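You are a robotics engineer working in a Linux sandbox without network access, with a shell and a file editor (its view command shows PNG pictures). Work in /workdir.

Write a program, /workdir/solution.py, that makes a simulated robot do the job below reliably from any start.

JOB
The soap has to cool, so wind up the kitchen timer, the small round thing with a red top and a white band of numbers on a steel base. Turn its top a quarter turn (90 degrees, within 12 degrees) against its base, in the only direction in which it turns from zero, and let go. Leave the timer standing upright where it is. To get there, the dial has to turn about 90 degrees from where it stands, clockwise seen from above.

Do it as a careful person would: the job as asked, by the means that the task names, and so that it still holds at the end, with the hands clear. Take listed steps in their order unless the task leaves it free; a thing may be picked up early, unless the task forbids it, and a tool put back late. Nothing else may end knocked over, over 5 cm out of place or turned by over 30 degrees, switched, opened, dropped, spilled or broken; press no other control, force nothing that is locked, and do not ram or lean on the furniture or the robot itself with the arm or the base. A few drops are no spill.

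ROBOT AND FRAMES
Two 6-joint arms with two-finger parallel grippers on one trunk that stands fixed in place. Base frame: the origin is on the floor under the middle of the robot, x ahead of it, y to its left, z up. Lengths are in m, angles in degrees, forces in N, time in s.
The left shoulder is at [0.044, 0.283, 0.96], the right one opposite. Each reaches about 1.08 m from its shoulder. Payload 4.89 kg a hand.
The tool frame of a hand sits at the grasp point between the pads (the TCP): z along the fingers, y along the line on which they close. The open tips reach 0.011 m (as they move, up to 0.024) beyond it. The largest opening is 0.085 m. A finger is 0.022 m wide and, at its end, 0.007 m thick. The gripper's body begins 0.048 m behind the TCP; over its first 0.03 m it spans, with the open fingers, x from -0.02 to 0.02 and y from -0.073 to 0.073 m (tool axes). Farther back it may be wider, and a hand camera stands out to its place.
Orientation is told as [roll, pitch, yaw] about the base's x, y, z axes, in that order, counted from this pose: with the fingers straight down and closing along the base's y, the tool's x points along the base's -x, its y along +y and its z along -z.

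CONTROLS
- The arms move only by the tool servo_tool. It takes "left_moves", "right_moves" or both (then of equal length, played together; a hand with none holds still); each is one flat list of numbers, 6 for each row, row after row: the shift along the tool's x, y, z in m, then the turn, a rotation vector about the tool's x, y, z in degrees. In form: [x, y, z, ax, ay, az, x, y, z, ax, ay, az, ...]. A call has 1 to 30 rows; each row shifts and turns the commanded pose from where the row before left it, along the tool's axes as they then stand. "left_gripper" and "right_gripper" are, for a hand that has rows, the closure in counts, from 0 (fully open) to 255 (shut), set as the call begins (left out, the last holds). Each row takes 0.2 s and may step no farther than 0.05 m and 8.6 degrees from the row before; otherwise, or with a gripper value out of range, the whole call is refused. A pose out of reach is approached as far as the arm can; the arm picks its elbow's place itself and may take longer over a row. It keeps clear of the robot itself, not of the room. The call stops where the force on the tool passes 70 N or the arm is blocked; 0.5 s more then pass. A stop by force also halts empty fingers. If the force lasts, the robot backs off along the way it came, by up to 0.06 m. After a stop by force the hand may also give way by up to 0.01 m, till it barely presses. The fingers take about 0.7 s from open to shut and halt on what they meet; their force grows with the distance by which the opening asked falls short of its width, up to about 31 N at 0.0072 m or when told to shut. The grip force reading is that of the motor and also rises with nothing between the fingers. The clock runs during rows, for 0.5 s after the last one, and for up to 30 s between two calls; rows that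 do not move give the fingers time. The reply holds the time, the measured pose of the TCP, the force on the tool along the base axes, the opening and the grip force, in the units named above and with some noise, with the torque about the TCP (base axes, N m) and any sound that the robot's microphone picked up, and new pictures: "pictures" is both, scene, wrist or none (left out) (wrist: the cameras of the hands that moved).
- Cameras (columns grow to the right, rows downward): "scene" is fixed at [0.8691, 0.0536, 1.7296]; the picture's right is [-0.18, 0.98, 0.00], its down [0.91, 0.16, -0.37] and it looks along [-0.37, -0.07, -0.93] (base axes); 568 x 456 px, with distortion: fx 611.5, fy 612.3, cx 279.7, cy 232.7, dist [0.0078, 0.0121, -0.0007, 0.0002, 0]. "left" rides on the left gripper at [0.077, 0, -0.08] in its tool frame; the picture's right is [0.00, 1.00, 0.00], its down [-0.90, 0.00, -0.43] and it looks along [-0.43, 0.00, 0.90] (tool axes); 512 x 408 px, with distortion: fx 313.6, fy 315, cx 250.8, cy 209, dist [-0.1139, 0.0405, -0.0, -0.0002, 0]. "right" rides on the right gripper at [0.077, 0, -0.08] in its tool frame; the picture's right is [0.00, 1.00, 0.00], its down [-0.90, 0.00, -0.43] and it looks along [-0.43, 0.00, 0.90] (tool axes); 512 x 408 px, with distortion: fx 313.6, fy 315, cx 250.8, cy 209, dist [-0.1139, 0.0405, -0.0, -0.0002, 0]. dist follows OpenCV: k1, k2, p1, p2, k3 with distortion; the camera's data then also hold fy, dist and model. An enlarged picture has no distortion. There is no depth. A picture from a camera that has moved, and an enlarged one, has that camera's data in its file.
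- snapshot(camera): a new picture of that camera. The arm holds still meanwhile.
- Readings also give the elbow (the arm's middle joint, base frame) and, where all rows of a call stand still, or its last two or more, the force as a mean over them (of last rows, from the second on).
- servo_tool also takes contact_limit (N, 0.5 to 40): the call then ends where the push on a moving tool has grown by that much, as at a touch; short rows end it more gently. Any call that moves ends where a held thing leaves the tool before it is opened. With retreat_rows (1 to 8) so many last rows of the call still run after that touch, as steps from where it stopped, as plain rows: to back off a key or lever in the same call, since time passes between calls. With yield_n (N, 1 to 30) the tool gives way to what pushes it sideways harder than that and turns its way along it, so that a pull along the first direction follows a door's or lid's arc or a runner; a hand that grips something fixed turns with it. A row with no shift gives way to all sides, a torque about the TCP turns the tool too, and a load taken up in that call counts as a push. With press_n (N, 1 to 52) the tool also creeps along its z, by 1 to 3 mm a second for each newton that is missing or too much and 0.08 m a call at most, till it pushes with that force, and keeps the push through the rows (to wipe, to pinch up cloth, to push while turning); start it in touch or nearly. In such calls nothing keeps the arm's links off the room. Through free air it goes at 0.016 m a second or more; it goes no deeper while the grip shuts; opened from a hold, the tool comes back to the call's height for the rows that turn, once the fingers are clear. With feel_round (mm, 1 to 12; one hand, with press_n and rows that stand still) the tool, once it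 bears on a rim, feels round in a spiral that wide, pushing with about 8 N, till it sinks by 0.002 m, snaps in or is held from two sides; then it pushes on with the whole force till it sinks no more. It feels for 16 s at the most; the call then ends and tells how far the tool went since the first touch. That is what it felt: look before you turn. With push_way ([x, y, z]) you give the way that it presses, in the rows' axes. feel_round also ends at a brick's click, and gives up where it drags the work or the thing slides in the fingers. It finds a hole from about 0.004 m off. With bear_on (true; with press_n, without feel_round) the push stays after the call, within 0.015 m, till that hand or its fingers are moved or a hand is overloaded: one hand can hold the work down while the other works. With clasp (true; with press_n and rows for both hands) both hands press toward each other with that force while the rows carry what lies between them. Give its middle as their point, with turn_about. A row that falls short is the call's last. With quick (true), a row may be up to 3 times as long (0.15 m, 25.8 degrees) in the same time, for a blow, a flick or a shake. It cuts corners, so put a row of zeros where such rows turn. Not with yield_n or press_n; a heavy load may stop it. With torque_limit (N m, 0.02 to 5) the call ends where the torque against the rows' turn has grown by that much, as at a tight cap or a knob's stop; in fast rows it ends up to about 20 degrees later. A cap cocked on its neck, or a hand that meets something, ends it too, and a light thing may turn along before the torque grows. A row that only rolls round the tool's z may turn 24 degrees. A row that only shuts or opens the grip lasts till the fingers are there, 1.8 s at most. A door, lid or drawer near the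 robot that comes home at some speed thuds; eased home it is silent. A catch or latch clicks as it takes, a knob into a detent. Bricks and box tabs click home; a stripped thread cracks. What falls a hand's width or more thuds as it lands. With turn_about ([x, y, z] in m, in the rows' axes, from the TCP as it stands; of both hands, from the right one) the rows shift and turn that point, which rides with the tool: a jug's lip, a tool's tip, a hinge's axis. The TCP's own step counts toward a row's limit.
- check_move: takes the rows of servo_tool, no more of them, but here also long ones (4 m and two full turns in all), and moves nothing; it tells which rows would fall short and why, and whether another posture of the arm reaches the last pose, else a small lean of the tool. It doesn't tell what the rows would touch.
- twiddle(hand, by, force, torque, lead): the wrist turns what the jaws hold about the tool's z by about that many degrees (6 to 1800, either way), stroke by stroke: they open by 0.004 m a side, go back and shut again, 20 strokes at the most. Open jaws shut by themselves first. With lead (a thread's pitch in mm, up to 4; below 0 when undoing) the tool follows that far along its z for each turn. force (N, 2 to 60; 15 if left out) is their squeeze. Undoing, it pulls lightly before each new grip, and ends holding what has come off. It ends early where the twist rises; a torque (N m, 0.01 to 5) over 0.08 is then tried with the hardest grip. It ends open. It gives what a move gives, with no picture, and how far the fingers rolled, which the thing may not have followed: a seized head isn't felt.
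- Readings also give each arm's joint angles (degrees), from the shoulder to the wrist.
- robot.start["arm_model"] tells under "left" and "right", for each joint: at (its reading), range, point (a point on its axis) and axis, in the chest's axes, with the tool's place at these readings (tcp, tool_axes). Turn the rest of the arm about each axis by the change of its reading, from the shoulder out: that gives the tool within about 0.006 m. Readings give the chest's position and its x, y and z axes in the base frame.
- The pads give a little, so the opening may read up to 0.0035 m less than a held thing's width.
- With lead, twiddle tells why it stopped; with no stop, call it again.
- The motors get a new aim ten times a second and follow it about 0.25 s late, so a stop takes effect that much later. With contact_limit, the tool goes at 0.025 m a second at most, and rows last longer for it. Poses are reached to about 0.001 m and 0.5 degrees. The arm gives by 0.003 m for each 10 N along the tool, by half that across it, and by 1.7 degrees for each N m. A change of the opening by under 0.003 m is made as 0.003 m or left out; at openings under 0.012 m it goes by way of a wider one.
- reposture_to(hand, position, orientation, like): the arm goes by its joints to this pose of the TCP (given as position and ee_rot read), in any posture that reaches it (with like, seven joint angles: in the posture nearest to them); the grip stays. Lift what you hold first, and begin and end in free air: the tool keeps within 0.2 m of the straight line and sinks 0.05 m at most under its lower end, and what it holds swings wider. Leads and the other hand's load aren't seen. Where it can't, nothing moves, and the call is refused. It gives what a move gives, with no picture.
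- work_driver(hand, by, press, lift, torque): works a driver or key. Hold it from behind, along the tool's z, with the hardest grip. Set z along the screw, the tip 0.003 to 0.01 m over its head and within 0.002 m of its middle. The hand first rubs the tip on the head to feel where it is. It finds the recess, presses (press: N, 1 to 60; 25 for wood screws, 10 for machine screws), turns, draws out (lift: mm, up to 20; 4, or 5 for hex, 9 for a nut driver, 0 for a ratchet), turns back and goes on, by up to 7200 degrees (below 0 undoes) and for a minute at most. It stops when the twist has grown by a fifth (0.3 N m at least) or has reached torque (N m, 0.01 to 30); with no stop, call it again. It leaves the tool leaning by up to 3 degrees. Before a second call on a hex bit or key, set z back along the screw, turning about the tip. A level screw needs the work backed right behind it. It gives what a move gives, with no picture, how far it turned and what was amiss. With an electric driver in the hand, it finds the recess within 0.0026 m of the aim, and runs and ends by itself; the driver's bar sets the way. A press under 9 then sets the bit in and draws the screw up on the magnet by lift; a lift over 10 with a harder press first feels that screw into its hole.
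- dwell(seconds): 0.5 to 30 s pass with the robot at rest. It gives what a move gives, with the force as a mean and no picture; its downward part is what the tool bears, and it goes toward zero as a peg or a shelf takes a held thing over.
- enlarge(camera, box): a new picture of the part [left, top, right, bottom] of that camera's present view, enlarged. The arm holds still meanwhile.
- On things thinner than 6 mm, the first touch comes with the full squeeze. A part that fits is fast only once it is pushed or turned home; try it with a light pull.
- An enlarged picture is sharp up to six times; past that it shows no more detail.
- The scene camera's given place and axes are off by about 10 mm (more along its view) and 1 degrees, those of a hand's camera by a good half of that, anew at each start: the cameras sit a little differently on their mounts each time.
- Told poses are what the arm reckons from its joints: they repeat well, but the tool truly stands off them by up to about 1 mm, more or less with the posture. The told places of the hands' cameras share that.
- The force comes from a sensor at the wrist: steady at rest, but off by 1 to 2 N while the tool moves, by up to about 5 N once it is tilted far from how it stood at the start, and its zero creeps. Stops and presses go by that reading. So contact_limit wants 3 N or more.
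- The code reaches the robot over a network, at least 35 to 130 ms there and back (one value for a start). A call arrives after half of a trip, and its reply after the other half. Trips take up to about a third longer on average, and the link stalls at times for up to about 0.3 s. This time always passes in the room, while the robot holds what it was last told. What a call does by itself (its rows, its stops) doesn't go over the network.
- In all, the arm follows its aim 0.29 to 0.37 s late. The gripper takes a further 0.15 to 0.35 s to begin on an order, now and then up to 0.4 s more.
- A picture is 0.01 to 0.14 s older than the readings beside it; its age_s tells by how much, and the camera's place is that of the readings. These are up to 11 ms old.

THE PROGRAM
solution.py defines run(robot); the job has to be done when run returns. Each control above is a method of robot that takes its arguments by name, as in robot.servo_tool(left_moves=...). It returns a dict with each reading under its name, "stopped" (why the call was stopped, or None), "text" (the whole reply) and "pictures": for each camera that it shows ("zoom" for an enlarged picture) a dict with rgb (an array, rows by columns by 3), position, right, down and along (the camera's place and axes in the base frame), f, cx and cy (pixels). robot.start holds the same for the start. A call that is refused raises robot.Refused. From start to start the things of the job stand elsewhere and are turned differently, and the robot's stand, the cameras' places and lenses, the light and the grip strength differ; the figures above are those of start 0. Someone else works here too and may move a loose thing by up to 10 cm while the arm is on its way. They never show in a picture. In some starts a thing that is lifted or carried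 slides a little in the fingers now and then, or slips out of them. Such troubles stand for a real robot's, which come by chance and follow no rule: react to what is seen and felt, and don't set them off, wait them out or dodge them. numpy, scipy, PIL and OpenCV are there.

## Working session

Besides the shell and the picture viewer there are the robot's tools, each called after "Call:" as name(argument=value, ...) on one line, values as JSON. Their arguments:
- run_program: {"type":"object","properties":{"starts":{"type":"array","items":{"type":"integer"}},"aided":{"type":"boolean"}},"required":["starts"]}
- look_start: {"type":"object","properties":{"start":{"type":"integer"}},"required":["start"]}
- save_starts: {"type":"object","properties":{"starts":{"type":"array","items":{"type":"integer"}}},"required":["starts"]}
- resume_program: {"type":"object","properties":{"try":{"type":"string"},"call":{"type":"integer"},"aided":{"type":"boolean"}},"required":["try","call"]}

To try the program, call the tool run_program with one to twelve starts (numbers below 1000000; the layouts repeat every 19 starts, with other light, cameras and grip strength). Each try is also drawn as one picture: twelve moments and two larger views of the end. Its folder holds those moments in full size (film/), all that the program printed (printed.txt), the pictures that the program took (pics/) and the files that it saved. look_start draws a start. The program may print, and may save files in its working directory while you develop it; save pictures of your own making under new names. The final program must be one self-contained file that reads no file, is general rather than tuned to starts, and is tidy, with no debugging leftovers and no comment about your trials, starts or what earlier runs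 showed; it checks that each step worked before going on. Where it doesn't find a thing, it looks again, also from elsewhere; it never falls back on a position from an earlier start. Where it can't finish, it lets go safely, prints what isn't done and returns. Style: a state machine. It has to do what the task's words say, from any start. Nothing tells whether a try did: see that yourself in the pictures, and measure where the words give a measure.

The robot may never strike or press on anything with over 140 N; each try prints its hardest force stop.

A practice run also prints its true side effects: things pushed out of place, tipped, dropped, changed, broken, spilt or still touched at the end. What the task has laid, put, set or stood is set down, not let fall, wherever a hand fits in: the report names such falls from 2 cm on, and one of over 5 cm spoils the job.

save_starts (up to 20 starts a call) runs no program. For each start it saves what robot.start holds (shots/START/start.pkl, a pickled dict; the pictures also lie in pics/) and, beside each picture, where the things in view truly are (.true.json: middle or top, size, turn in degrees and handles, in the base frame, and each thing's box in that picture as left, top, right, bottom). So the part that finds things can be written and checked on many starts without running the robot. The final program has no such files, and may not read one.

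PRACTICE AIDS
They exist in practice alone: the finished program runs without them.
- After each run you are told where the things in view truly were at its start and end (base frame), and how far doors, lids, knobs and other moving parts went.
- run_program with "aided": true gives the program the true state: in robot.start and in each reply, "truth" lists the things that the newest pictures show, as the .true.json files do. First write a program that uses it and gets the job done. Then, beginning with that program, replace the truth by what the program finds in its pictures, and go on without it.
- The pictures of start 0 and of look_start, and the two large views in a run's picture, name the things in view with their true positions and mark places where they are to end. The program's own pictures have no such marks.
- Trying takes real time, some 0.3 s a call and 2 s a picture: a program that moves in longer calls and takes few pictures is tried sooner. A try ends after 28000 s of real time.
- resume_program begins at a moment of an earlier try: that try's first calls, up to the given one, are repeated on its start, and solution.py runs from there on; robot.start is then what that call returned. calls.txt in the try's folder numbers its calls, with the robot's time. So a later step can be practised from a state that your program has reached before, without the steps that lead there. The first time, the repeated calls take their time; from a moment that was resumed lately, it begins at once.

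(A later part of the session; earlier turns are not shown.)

View /workdir/m_scene.png

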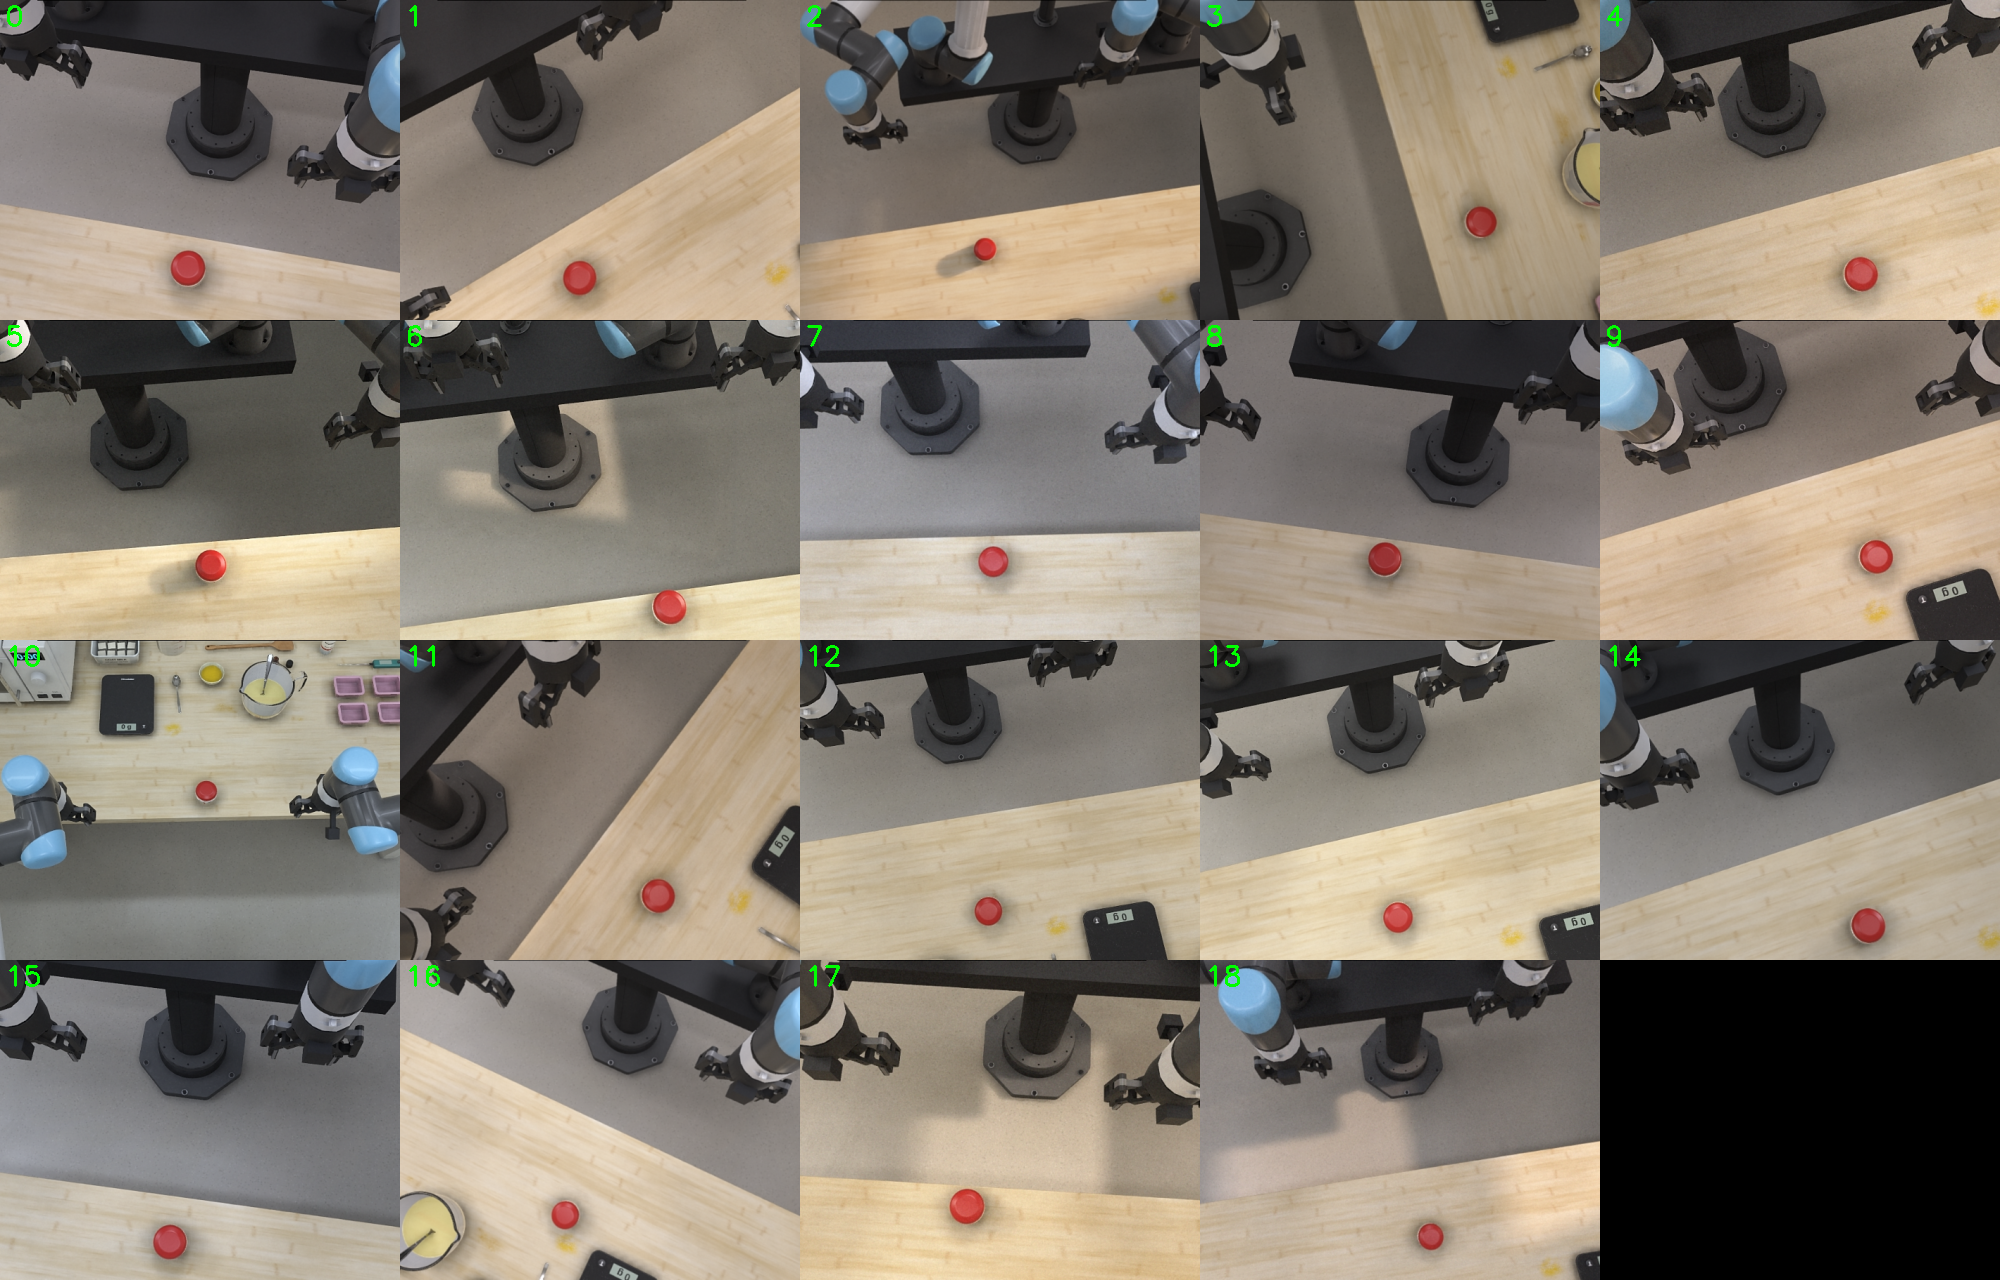

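View /workdir/m_left.png

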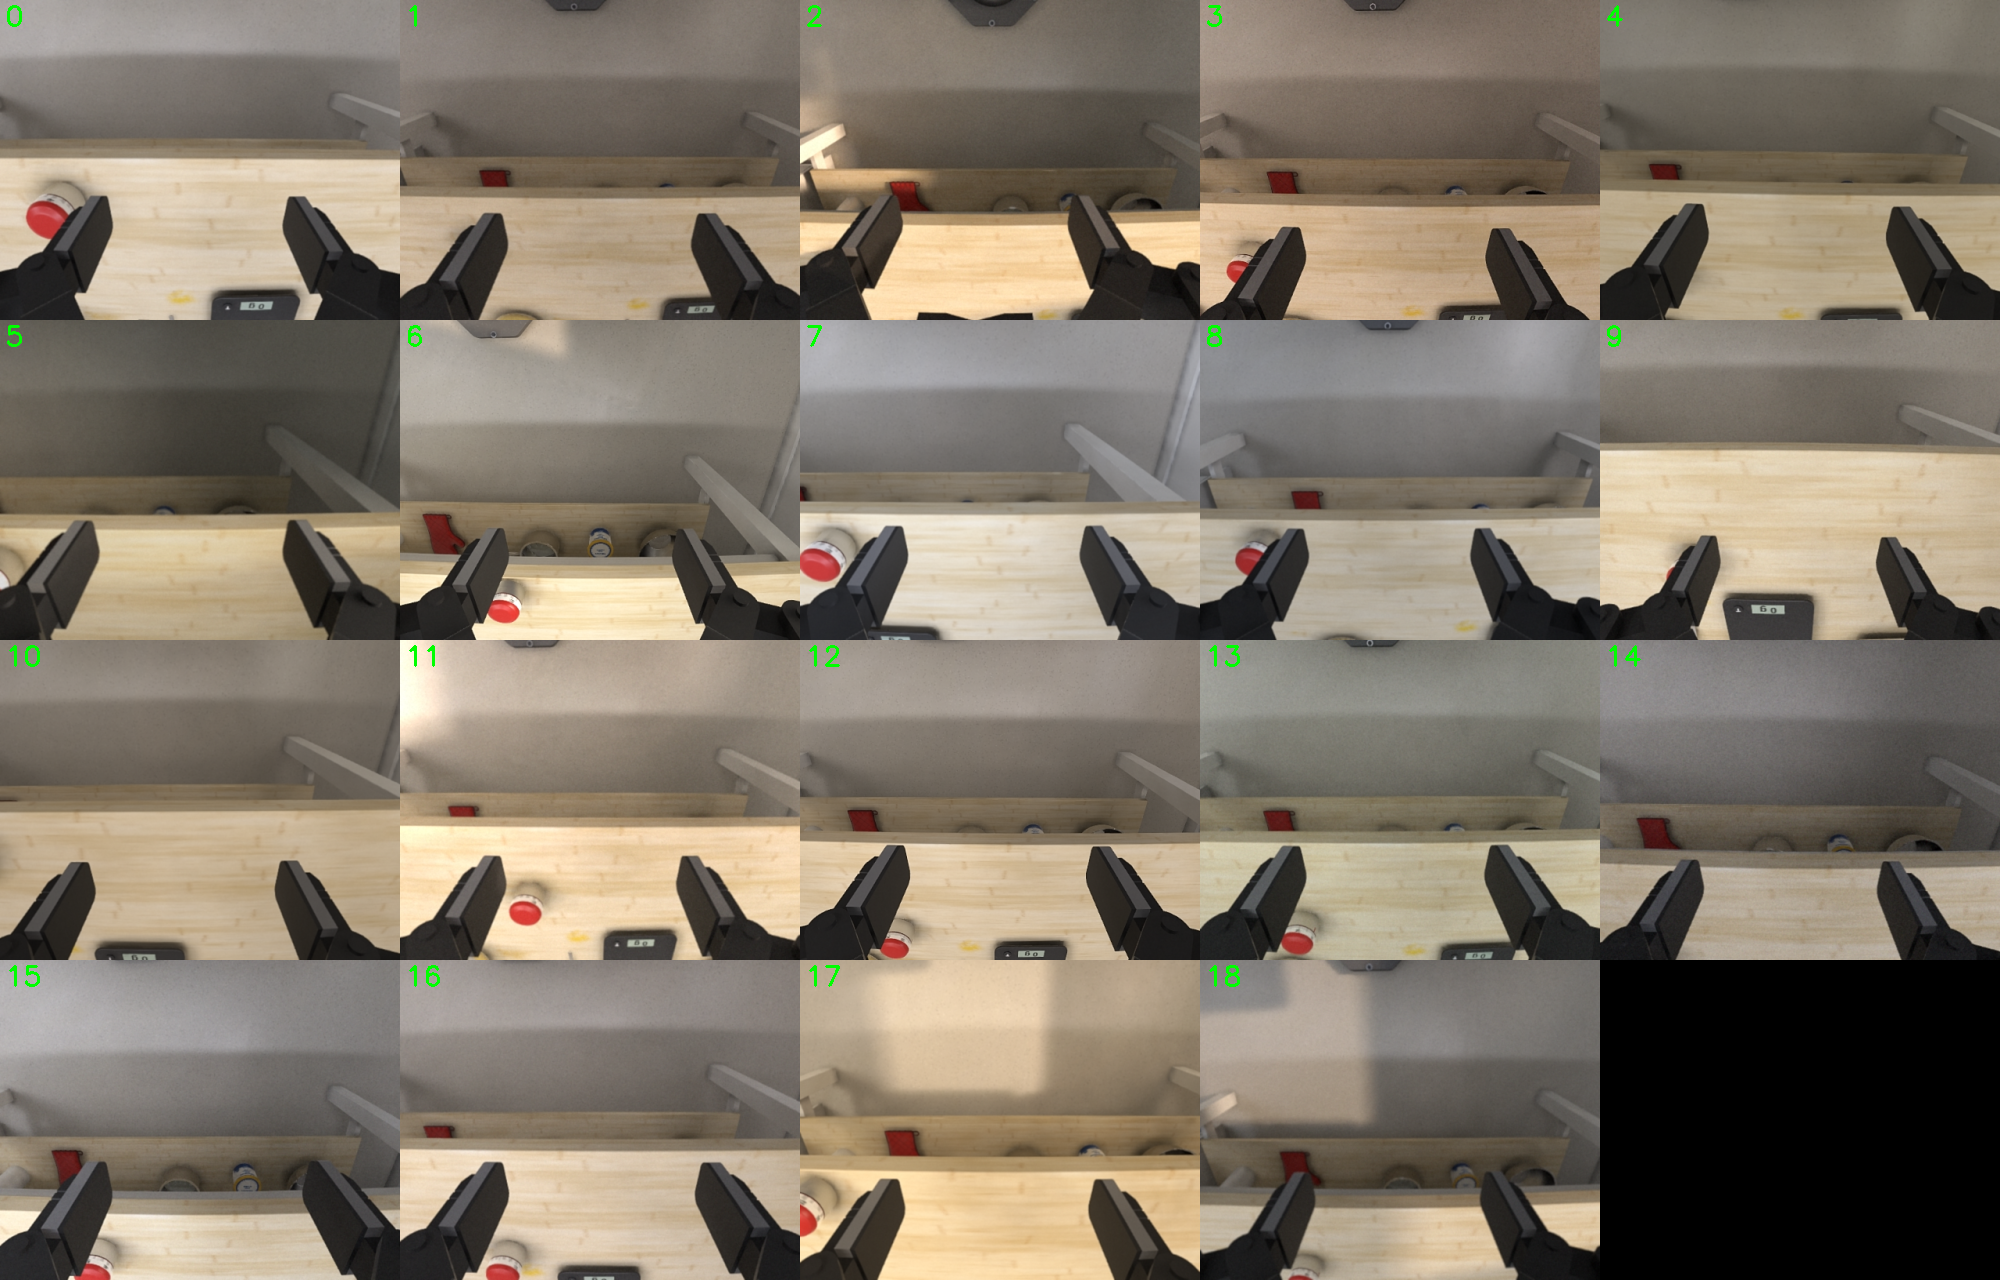

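View /workdir/m_right.png

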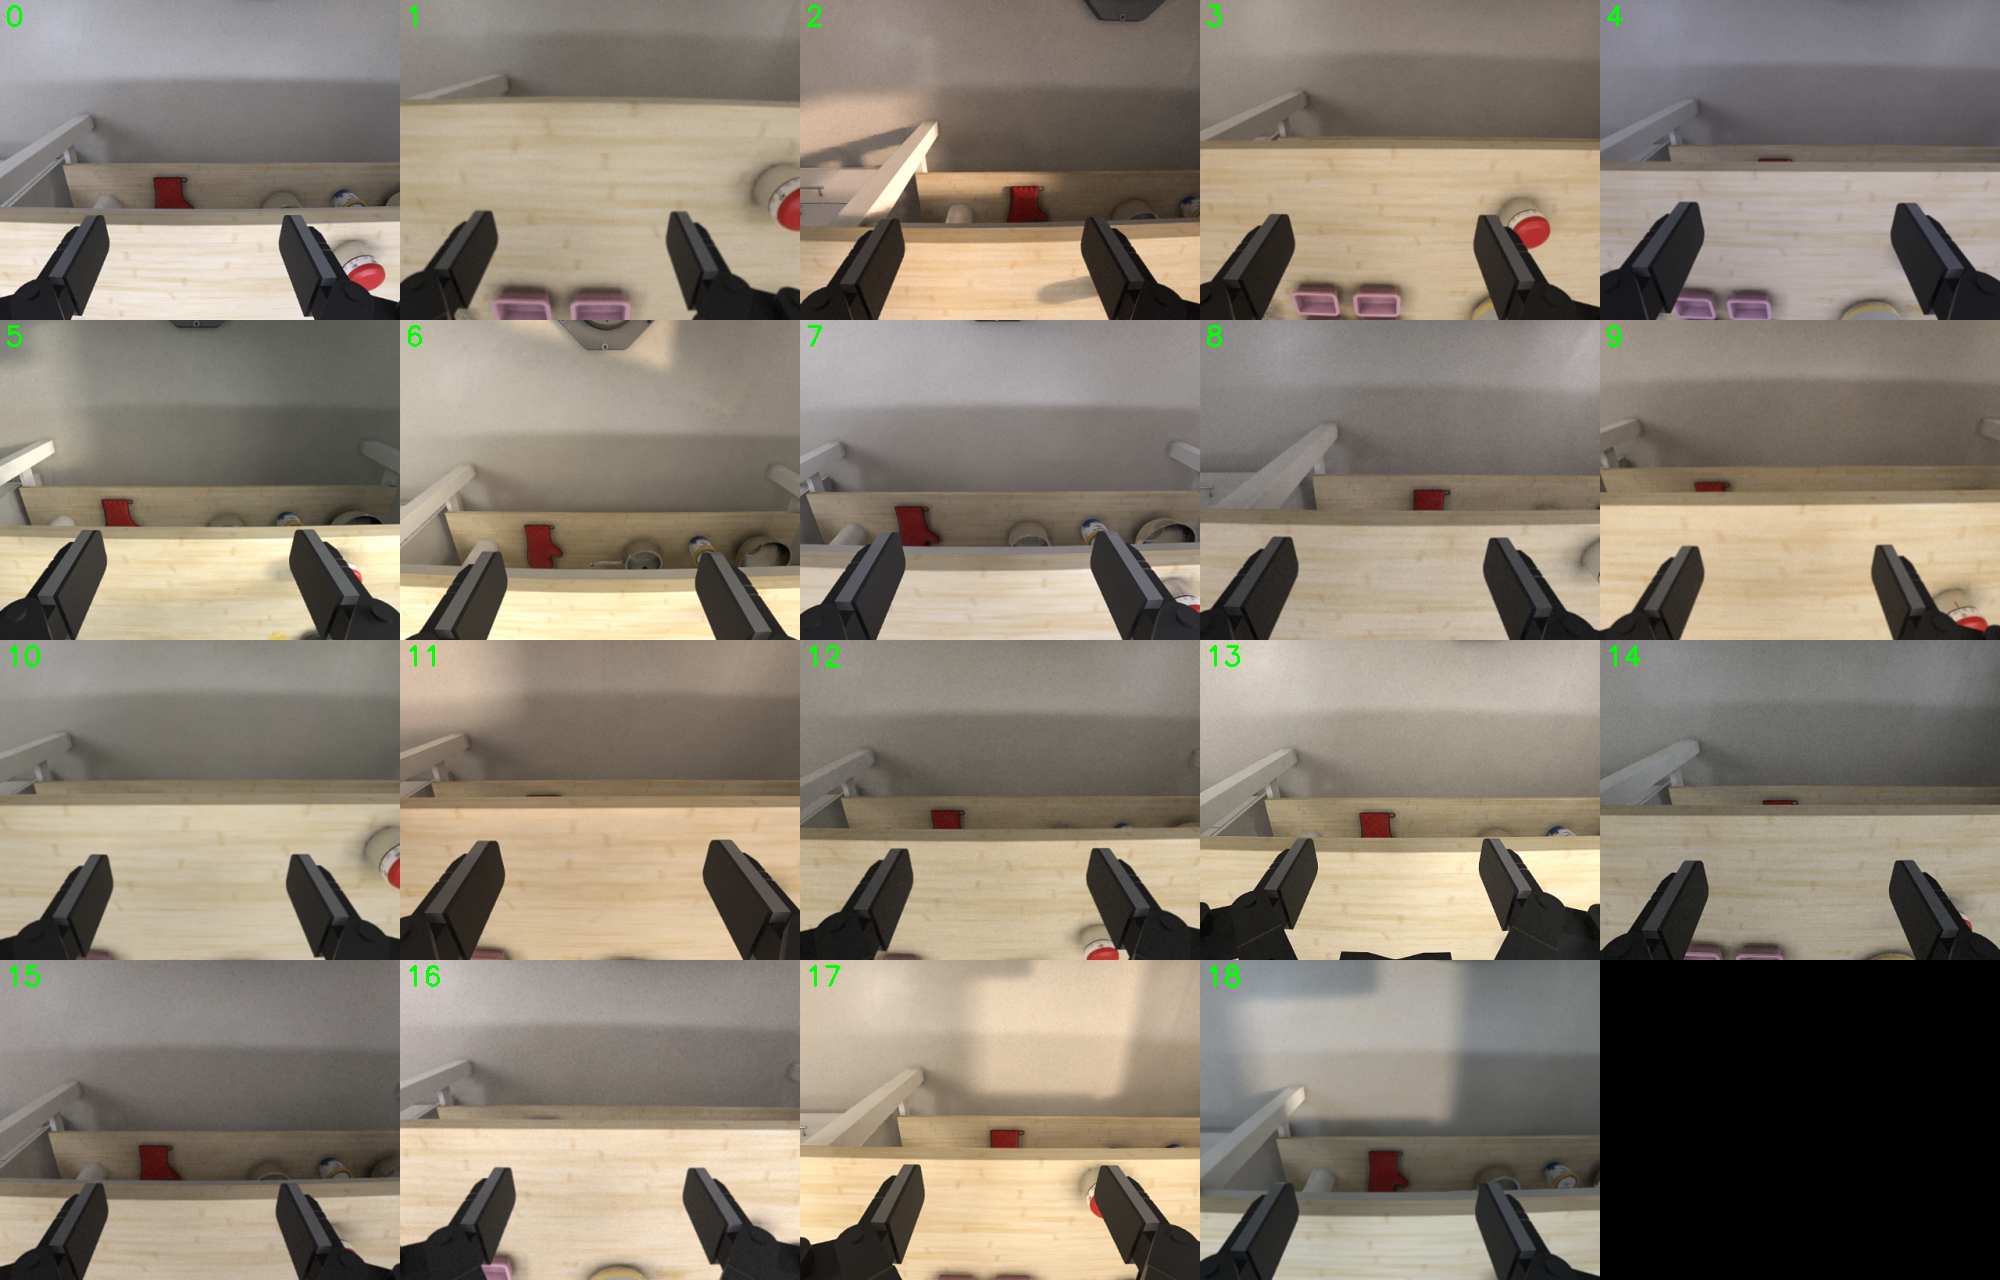

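```bash
cd /workdir; cat > lib.py <<'E'
import numpy as np, cv2, pickle
from scipy.spatial.transform import Rotation as Rot
R0=np.diag([-1.,1,-1])
def rot(rpy): return Rot.from_euler('xyz',rpy,degrees=True).as_matrix()@R0
class Arm:
    def __init__(s,robot,hand):
        s.robot=robot; s.hand=hand; s.last=robot.start
    def pose(s):
        return np.array(s.last[s.hand+'_position']),rot(s.last[s.hand+'_ee_rot'])
    def rows(s,p1,R1,step=0.04,ang=8.0):
        p0,Ra=s.pose()
        rv=Rot.from_matrix(Ra.T@R1).as_rotvec()
        n=int(max(1,np.ceil(np.linalg.norm(p1-p0)/step),np.ceil(np.degrees(np.linalg.norm(rv))/ang)))
        out=[];R=Ra
        for i in range(n):
            out+=list(R.T@(p1-p0)/n)+list(np.degrees(rv)/n)
            R=R@Rot.from_rotvec(rv/n).as_matrix()
        return [float(x) for x in out]
    def servo(s,rows,grip=None,**kw):
        a={s.hand+'_moves':rows}
        if grip is not None:a[s.hand+'_gripper']=grip
        s.last=s.robot.servo_tool(**a,**kw); return s.last
    def go(s,p,R,step=0.04,**kw):
        return s.servo(s.rows(np.array(p,float),R,step),**kw)
    def show(s,tag):
        r=s.last;h=s.hand
        print(tag,'t',r['time_s'],r[h+'_position'],r[h+'_ee_rot'],'F',r[h+'_ft_force'],'T',r[h+'_ft_torque'],'gap',r[h+'_finger_gap'],r[h+'_gripper_force'],'stop',r['stopped'],{k:v for k,v in r.items() if 'sound' in k})
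        for t in r.get('truth') or []:
            if t['name']=='dial':print('     dial',t['centre'],t['now'])
            if t['name']=='kitchen timer':print('     base',t['centre'],t['yaw'],t['tilt'])
def project(c,P):
    d=np.atleast_2d(P)-c['position']
    x=d@c['right']/(d@c['along']);y=d@c['down']/(d@c['along'])
    k=c.get('dist')
    if k is not None:
        r2=x*x+y*y;g=1+k[0]*r2+k[1]*r2**2+k[4]*r2**3
        x,y=x*g+2*k[2]*x*y+k[3]*(r2+2*x*x),y*g+k[2]*(r2+2*y*y)+2*k[3]*x*y
    return np.c_[c['f']*x+c['cx'],c.get('fy',c['f'])*y+c['cy']]
def zoom(robot,hand,pic,P,half=0.05):
    u=project(pic,P)[0]; h=half*pic['f']/((np.array(P)-pic['position'])@pic['along'])
    H,W=pic['rgb'].shape[:2]
    box=[int(max(0,u[0]-h*1.25)),int(max(0,u[1]-h)),int(min(W,u[0]+h*1.25)),int(min(H,u[1]+h))]
    return robot.enlarge(camera=hand,box=box)
E
cat > exp1.py <<'E'
def run(robot):
    tr=robot.start['truth']
    print(tr)
    c=np.array([t for t in tr if t['name']=='dial'][0]['centre'])
    a=Arm(robot,'right')
    x,y=c[:2]
    r=a.go([x-0.03,y,1.06],rot([0,0,0]),pictures='both');a.show('above');print(r['text'])
    z=zoom(robot,'right',r['pictures']['right'],[x,y,0.935]);print(z['text']); print({k:v for k,v in z['pictures']['zoom'].items() if k!='rgb'})
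    r=a.go([x-0.09,y,0.98],rot([0,-35,0]),pictures='wrist');a.show('side')
    zoom(robot,'right',r['pictures']['right'],[x,y,0.935])
    r=a.go([x-0.02,y,1.02],rot([0,0,0]));a.show('above')
    r=a.go([x,y,1.0],rot([0,0,0]),pictures='wrist');a.show('above')
    zoom(robot,'right',r['pictures']['right'],[x,y,0.935])
    r=a.go([x,y,0.955],rot([0,0,0]),step=0.01,pictures='wrist',contact_limit=5);a.show('down')
    r=a.servo([0]*6*6,grip=255,pictures='both');a.show('grip');print(r['text'])
    for i in range(3):
        r=a.servo([0,0,0,0,0,5]*3+[0]*12,pictures='both');a.show('turn');print(r['text'])
    r=a.servo([0]*6*6,grip=0,pictures='wrist');a.show('open')
    r=a.go([x,y,1.06],a.pose()[1],pictures='both');a.show('up')
E
cat lib.py exp1.py > solution.py
```

```text
(no output)
```

Call:
run_program(starts=[0], aided=true)

```text
start 0: the program ran to its end; ended at 22 s after 14 calls; force stops 0; side effects: none; picture: runs/002_start0/film.png
truly, at the start (base frame, m): dial middle [0.748, 0.021, 0.948], turned to 0.0 degrees (shut 0.0, open 355.0); kitchen timer middle [0.748, 0.021, 0.917], turned 16.0 degrees; kitchen scale tare button middle [0.974, 0.28, 0.919], slid to -0.0 (shut 0.0, open 0.002)
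truly, at the end (base frame, m): dial middle [0.748, 0.02, 0.948], turned to 0.2 degrees (shut 0.0, open 355.0); kitchen timer middle [0.748, 0.02, 0.917], turned -29.0 degrees; glass measuring jug middle [1.071, -0.119, 0.954], turned 106.0 degrees; kitchen scale tare button middle [0.974, 0.28, 0.919], slid to -0.0 (shut 0.0, open 0.002); teaspoon middle [1.1, 0.175, 0.907], turned 5.0 degrees; small dish middle [1.162, 0.063, 0.916], turned -90.0 degrees
truly, parts that move: dial turns from 0 (shut) to 355 (open) degrees: 0 at the start, 0 to 0.2 on the way, 0.2 at the end; kitchen scale tare button slides from 0 (shut) to 2 (open) mm: -0 at the start, -0 to -0 on the way, -0 at the end
 0.0], [0.0, 1.0, 0.0], [0.0, 0.0, 1.0]]
turn t 16.1 [0.7481, 0.0205, 0.9558] [0.3, 0.2, -30.3] F [-0.9, 0.6, 2.6] T [0.0, -0.04, 0.01] gap 0.0619 30.8 stop None {}
     dial [0.748, 0.02, 0.948] 0.1
     base [0.748, 0.02, 0.917] -14.0 0
time_s: 16.1
left_position: [0.6132, 0.2213, 1.1192]
left_ee_rot: [0.0, 0.0, 0.0]
left_ft_force: [0.0, -0.2, -0.1]
left_mean force: [0.11, 0.14, 0.17]
left_ft_torque: [0.03, 0.0, 0.01]
left_finger_gap: 0.0851
left_gripper_force: 0.1
left_joint angles: [6.6, 10.9, 0.0, 81.4, 92.4, 90.0, 6.6]
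left_elbow: [0.1389, 0.404, 1.3769]
right_position: [0.7481, 0.0205, 0.9558]
right_ee_rot: [0.3, 0.2, -30.3]
right_ft_force: [-0.9, 0.6, 2.6]
right_mean force: [-0.84, 0.85, 1.81]
right_ft_torque: [0.0, -0.04, 0.01]
right_finger_gap: 0.0619
right_gripper_force: 30.8
right_joint angles: [23.1, 48.1, 0.0, 48.7, 96.9, 89.7, 53.4]
right_elbow: [0.3479, -0.2902, 1.2439]
right joints allow a turn about the tool's z of: [120.0, -220.0]
chest position: [-0.0001, 0.0002, 0.96]
chest axes: [[1.0, 0.0, 0.0001], [0.0, 1.0, 0.0], [-0.0001, 0.0, 1.0]]
turn t 17.9 [0.7484, 0.0212, 0.9558] [0.3, 0.2, -45.2] F [0.3, 1.0, 2.6] T [0.01, -0.06, 0.02] gap 0.0619 31.0 stop None {}
     dial [0.748, 0.021, 0.948] 0.2
     base [0.748, 0.021, 0.917] -29.0 0
time_s: 17.9
left_position: [0.6132, 0.2213, 1.1192]
left_ee_rot: [0.0, 0.0, 0.0]
left_ft_force: [0.2, 0.3, 0.1]
left_mean force: [0.11, 0.13, 0.18]
left_ft_torque: [-0.04, 0.03, 0.02]
left_finger_gap: 0.0851
left_gripper_force: 0.1
left_joint angles: [6.6, 10.9, 0.0, 81.4, 92.4, 90.0, 6.6]
left_elbow: [0.1389, 0.404, 1.3769]
right_position: [0.7484, 0.0212, 0.9558]
right_ee_rot: [0.3, 0.2, -45.2]
right_ft_force: [0.3, 1.0, 2.6]
right_mean force: [0.22, 0.94, 2.0]
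right_ft_torque: [0.01, -0.06, 0.02]
right_finger_gap: 0.0619
right_gripper_force: 31.0
right_joint angles: [23.1, 48.1, 0.0, 48.7, 97.0, 89.7, 68.4]
right_elbow: [0.3481, -0.289, 1.2441]
right joints allow a turn about the tool's z of: [100.0, -240.0]
chest position: [-0.0001, 0.0002, 0.96]
chest axes: [[1.0, 0.0, 0.0001], [0.0, 1.0, 0.0], [-0.0001, 0.0, 1.0]]
open t 20.2 [0.7477, 0.0203, 0.9558] [0.3, 0.2, -45.2] F [0.1, 0.1, -0.5] T [-0.02, 0.05, 0.02] gap 0.0848 0.0 stop None {}
     dial [0.748, 0.02, 0.948] 0.2
     base [0.748, 0.02, 0.917] -29.0 0
up t 21.6 [0.7482, 0.0215, 1.0589] [0.3, 0.2, -45.2] F [0.1, 0.0, -0.6] T [0.02, 0.03, 0.0] gap 0.0848 0.0 stop None {}
     dial [0.748, 0.02, 0.948] 0.2
     base [0.748, 0.02, 0.917] -29.0 0
```

```bash
cd /workdir; ls runs/002_start0 runs/002_start0/pics; cat runs/002_start0/printed.txt | grep -v -E "^(left_|chest)" | head -90
```

```text
runs/002_start0:
calls.txt
film
film.png
pics
printed.txt
solution.py

runs/002_start0/pics:
000_left.json
000_left.png
000_right.json
000_right.png
000_scene.json
000_scene.png
001_right.json
001_right.png
001_scene.json
001_scene.png
002_zoom.json
002_zoom.png
003_right.json
003_right.png
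004_zoom.json
004_zoom.png
006_right.json
006_right.png
007_zoom.json
007_zoom.png
008_right.json
008_right.png
010_right.json
010_right.png
010_scene.json
010_scene.png
011_right.json
011_right.png
011_scene.json
011_scene.png
012_right.json
012_right.png
012_scene.json
012_scene.png
013_right.json
013_right.png
013_scene.json
013_scene.png
014_right.json
014_right.png
015_right.json
015_right.png
015_scene.json
015_scene.png
[{'name': 'dial', 'centre': [0.748, 0.021, 0.948], 'moves': 'turns', 'axis': [0.0, 0.0, -1.0], 'pivot': [0.748, 0.021, 0.939], 'now': 0.0, 'shut_open': [0.0, 355.0]}, {'name': 'kitchen timer', 'centre': [0.748, 0.021, 0.917], 'size': [0.062, 0.062, 0.034], 'yaw': 16.0, 'tilt': 0, 'foot_top_z': [0.9, 0.934]}, {'name': 'kitchen scale tare button', 'centre': [0.974, 0.28, 0.919], 'handles': [[0.974, 0.28, 0.921]], 'moves': 'slides', 'axis': [0.0, 0.0, -1.0], 'now': -0.0, 'shut_open': [0.0, 0.002]}]
above t 2.5 [0.7186, 0.0208, 1.0597] [-0.1, 0.1, 0.0] F [0.3, 0.3, 0.0] T [-0.03, 0.04, 0.01] gap 0.0851 0.1 stop None {}
     dial [0.748, 0.021, 0.948] 0.0
     base [0.748, 0.021, 0.917] 16.0 0
time_s: 2.5
right_position: [0.7186, 0.0208, 1.0597]
right_ee_rot: [-0.1, 0.1, 0.0]
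right_ft_force: [0.3, 0.3, 0.0]
right_ft_torque: [-0.03, 0.04, 0.01]
right_finger_gap: 0.0851
right_gripper_force: 0.1
right_joint angles: [24.1, 43.2, 0.0, 42.1, 85.2, 90.1, 24.1]
right_elbow: [0.323, -0.2952, 1.2697]
right joints allow a turn about the tool's z of: [150.0, -200.0]
2.96 times; it has an f, cx and cy of its own
{'position': array([0.6416, 0.0211, 1.1385]), 'right': array([-1.6e-03,  1.0e+00, -8.0e-04]), 'down': array([0.9041, 0.0018, 0.4272]), 'along': array([ 0.4272, -0.    , -0.9041]), 'f': 929.0, 'cx': 258.3, 'cy': 169.9, 'age_s': 0.07}
side t 4.6 [0.6575, 0.0212, 0.9804] [0.1, -35.2, 0.1] F [-0.2, -0.7, -0.1] T [0.07, 0.01, 0.1] gap 0.0851 0.0 stop None {}
     dial [0.748, 0.021, 0.948] 0.0
     base [0.748, 0.021, 0.917] 16.0 0
above t 6.5 [0.7279, 0.0207, 1.0201] [-0.1, 0.0, 0.0] F [0.4, -0.1, 0.0] T [0.01, 0.08, 0.01] gap 0.0851 0.0 stop None {}
     dial [0.748, 0.021, 0.948] 0.0
     base [0.748, 0.021, 0.917] 16.0 0
above t 7.4 [0.7484, 0.0215, 0.9991] [-0.2, 0.0, 0.0] F [0.1, 0.3, 0.2] T [-0.06, 0.04, 0.02] gap 0.0851 0.1 stop None {}
     dial [0.748, 0.021, 0.948] 0.0
     base [0.748, 0.021, 0.917] 16.0 0
down t 10.0 [0.748, 0.0208, 0.9554] [0.3, 0.0, 0.0] F [0.1, 0.6, 0.3] T [-0.06, 0.03, 0.01] gap 0.0851 0.0 stop None {}
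     dial [0.748, 0.021, 0.948] 0.0
     base [0.748, 0.021, 0.917] 16.0 0
grip t 12.6 [0.748, 0.0208, 0.9558] [0.4, 0.0, 0.0] F [-0.3, 0.6, 0.6] T [-0.02, 0.0, 0.02] gap 0.0619 30.5 stop None {}
     dial [0.748, 0.021, 0.948] 0.0
     base [0.748, 0.021, 0.917] 16.0 0
time_s: 12.6
right_position: [0.748, 0.0208, 0.9558]
right_ee_rot: [0.4, 0.0, 0.0]
right_ft_force: [-0.3, 0.6, 0.6]
right_mean force: [0.2, 0.32, 0.5]
right_ft_torque: [-0.02, 0.0, 0.02]
right_finger_gap: 0.0619
right_gripper_force: 30.5
right_joint angles: [23.1, 48.1, 0.0, 48.8, 96.9, 89.7, 23.1]
right_elbow: [0.348, -0.2889, 1.244]
right joints allow a turn about the tool's z of: [150.0, -190.0]
turn t 14.3 [0.748, 0.0209, 0.9558] [0.4, 0.0, -15.1] F [0.4, -0.2, 0.3] T [-0.03, 0.01, 0.0] gap 0.0619 30.9 stop None {}
     dial [0.748, 0.021, 0.948] 0.0
     base [0.748, 0.021, 0.917] 1.0 0
time_s: 14.3
right_position: [0.748, 0.0209, 0.9558]
right_ee_rot: [0.4, 0.0, -15.1]
right_ft_force: [0.4, -0.2, 0.3]
right_mean force: [0.34, -0.24, 0.22]
right_ft_torque: [-0.03, 0.01, 0.0]
right_finger_gap: 0.0619
right_gripper_force: 30.9
right_joint angles: [23.1, 48.0, 0.0, 48.9, 97.1, 89.7, 38.2]
right_elbow: [0.348, -0.2889, 1.244]
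right joints allow a turn about the tool's z of: [130.0, -210.0]
turn t 16.1 [0.7481, 0.0205, 0.9558] [0.3, 0.2, -30.3] F [-0.9, 0.6, 2.6] T [0.0, -0.04, 0.01] gap 0.0619 30.8 stop None {}
     dial [0.748, 0.02, 0.948] 0.1
     base [0.748, 0.02, 0.917] -14.0 0
time_s: 16.1
right_position: [0.7481, 0.0205, 0.9558]
right_ee_rot: [0.3, 0.2, -30.3]
right_ft_force: [-0.9, 0.6, 2.6]
right_mean force: [-0.84, 0.85, 1.81]
right_ft_torque: [0.0, -0.04, 0.01]
right_finger_gap: 0.0619
right_gripper_force: 30.8
right_joint angles: [23.1, 48.1, 0.0, 48.7, 96.9, 89.7, 53.4]
right_elbow: [0.3479, -0.2902, 1.2439]
right joints allow a turn about the tool's z of: [120.0, -220.0]
turn t 17.9 [0.7484, 0.0212, 0.9558] [0.3, 0.2, -45.2] F [0.3, 1.0, 2.6] T [0.01, -0.06, 0.02] gap 0.0619 31.0 stop None {}
     dial [0.748, 0.021, 0.948] 0.2
     base [0.748, 0.021, 0.917] -29.0 0
time_s: 17.9
right_position: [0.7484, 0.0212, 0.9558]
right_ee_rot: [0.3, 0.2, -45.2]
right_ft_force: [0.3, 1.0, 2.6]
right_mean force: [0.22, 0.94, 2.0]
right_ft_torque: [0.01, -0.06, 0.02]
right_finger_gap: 0.0619
right_gripper_force: 31.0
right_joint angles: [23.1, 48.1, 0.0, 48.7, 97.0, 89.7, 68.4]
right_elbow: [0.3481, -0.289, 1.2441]
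right joints allow a turn about the tool's z of: [100.0, -240.0]
open t 20.2 [0.7477, 0.0203, 0.9558] [0.3, 0.2, -45.2] F [0.1, 0.1, -0.5] T [-0.02, 0.05, 0.02] gap 0.0848 0.0 stop None {}
     dial [0.748, 0.02, 0.948] 0.2
     base [0.748, 0.02, 0.917] -29.0 0
up t 21.6 [0.7482, 0.0215, 1.0589] [0.3, 0.2, -45.2] F [0.1, 0.0, -0.6] T [0.02, 0.03, 0.0] gap 0.0848 0.0 stop None {}
     dial [0.748, 0.02, 0.948] 0.2
     base [0.748, 0.02, 0.917] -29.0 0
```

View /workdir/runs/002_start0/film.png

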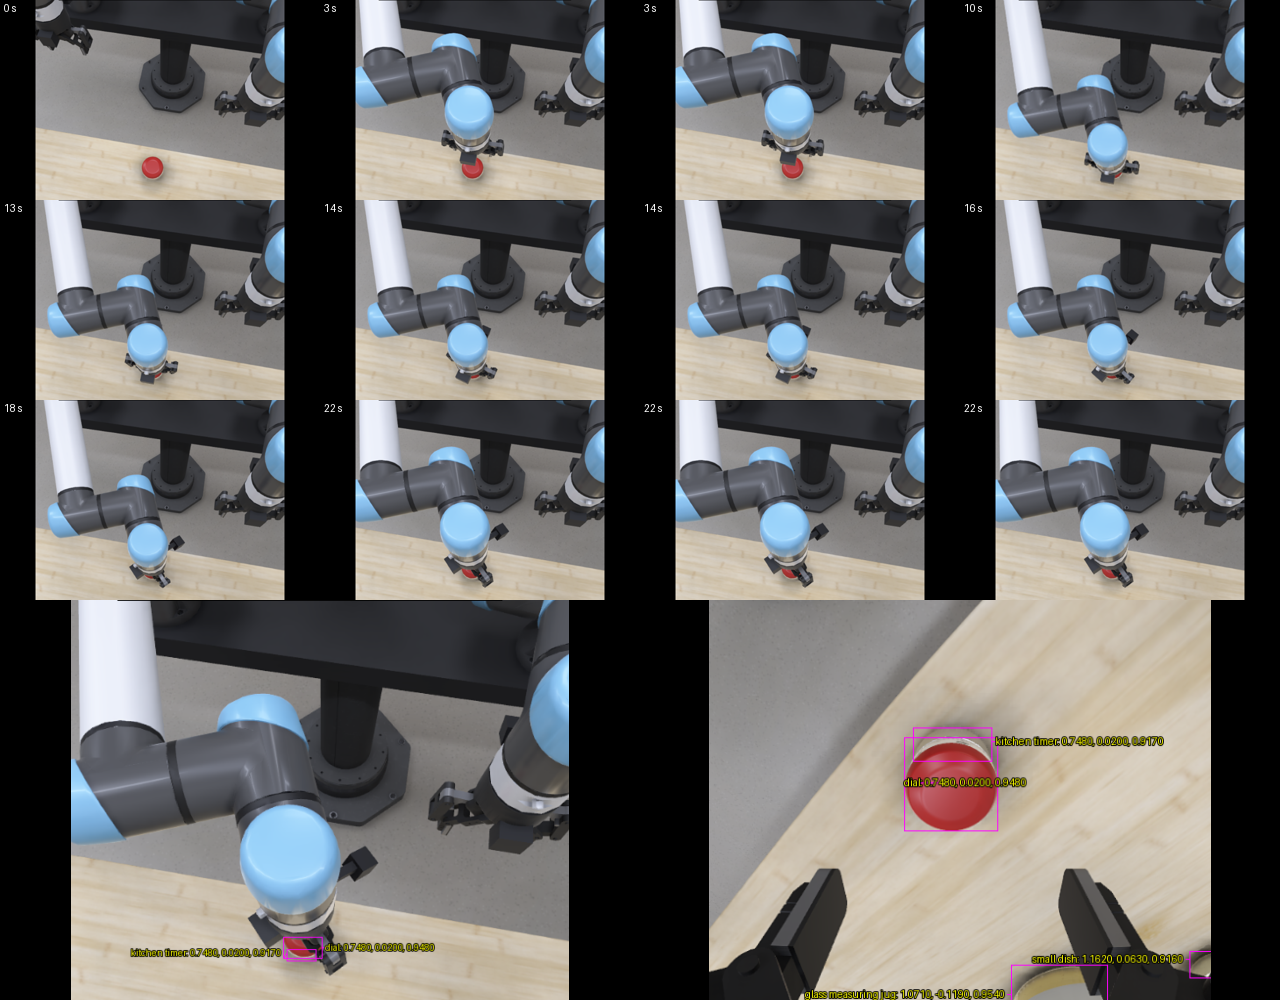

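```bash
cd /workdir; cat > mont.py <<'E'
import sys,cv2,numpy as np
out=sys.argv[1]; n=int(sys.argv[2]); fs=sys.argv[3:]
ims=[]
for f in fs:
    im=cv2.imread(f); c=np.zeros((460,572,3),np.uint8)
    s=min(460/im.shape[0],572/im.shape[1]); im=cv2.resize(im,None,fx=s,fy=s,interpolation=cv2.INTER_CUBIC)[:460,:572]
    c[:im.shape[0],:im.shape[1]]=im
    cv2.putText(c,f.replace('runs/','').replace('/pics',''),(5,18),0,0.5,(0,255,0),1); ims.append(c)
while len(ims)%n: ims.append(np.zeros_like(ims[0]))
cv2.imwrite(out,np.vstack([np.hstack(ims[i:i+n]) for i in range(0,len(ims),n)]))
E
P=runs/002_start0/pics; python3 mont.py m.png 3 $P/001_right.png $P/002_zoom.png $P/003_right.png $P/004_zoom.png $P/006_right.png $P/007_zoom.png $P/008_right.png $P/010_right.png $P/013_right.png
```

```text
(no output)
```

View /workdir/m.png

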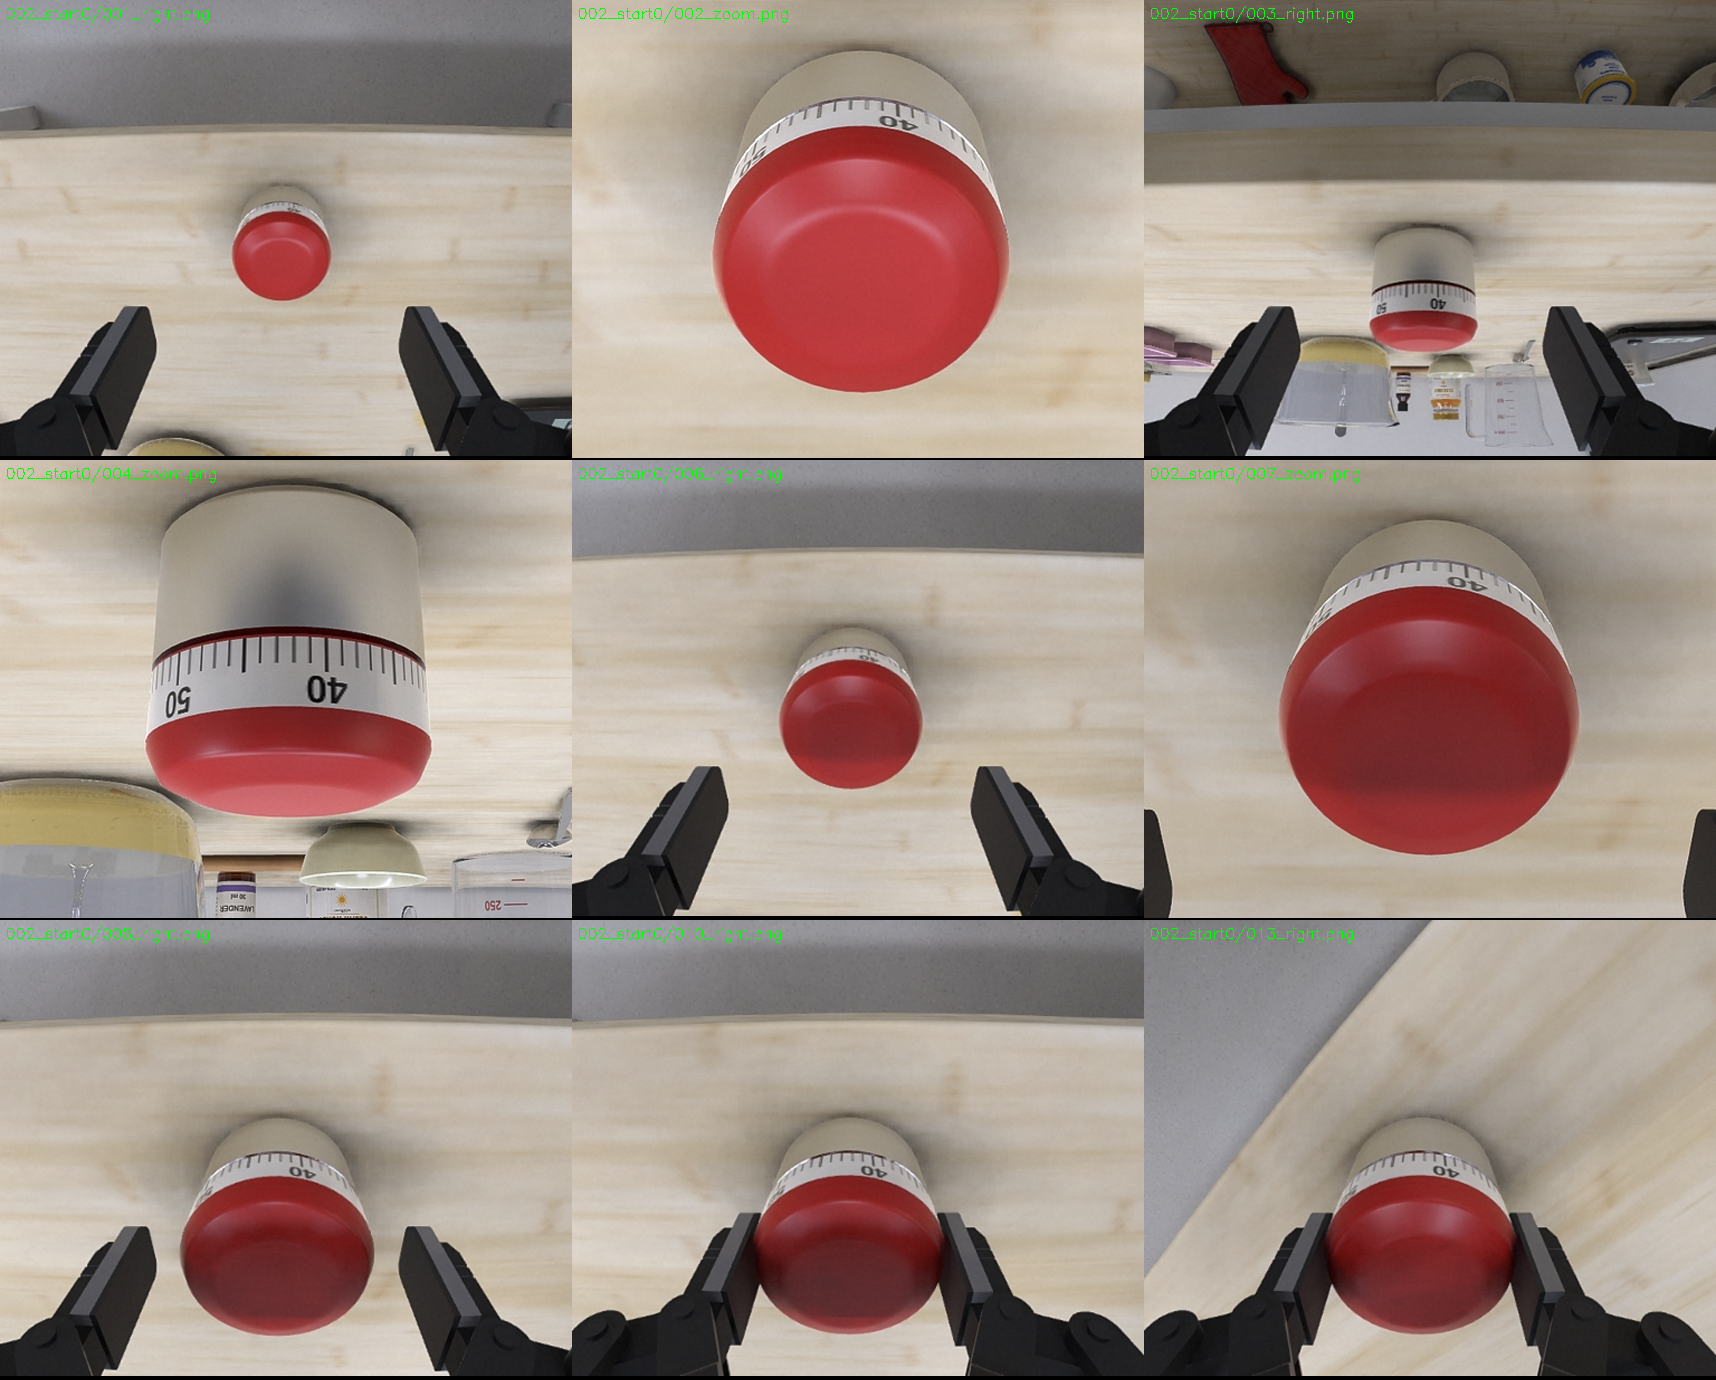

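```bash
cd /workdir; cat > exp2.py <<'E'
def run(robot):
    tr=robot.start['truth']
    c=np.array([t for t in tr if t['name']=='dial'][0]['centre'])
    a=Arm(robot,'right')
    x,y=c[:2]
    r=a.go([x,y,1.05],rot([0,0,45]),pictures='wrist');a.show('above')
    c=np.array([t for t in r['truth'] if t['name']=='dial'][0]['centre']);x,y=c[:2]
    r=a.go([x,y,1.0],rot([0,0,45]));a.show('above')
    r=a.go([x,y,0.957],rot([0,0,45]),step=0.01,pictures='wrist',contact_limit=5);a.show('down')
    r=a.servo([0]*6*6,grip=255,pictures='wrist');a.show('grip')
    for F in (5,10,15,20,25,30,35):
        r=a.servo([0]*6*8,press_n=F);a.show('press %d'%F)
        r=a.servo([0,0,0,0,0,3]*5+[0]*18,press_n=F,pictures='wrist');a.show('turn');print('    mean',r.get('right_mean force'))
    print(r['text'])
    r=a.servo([0]*6*6,grip=0,pictures='wrist');a.show('open')
    r=a.go([x,y,1.06],a.pose()[1],pictures='both');a.show('up')
    for i in range(2):
        robot.dwell(seconds=30)
        a.last=r=a.servo([0]*6,pictures='wrist');a.show('wait');print(r['text'][-300:])
E
cat lib.py exp2.py > solution.py
```

```text
(no output)
```

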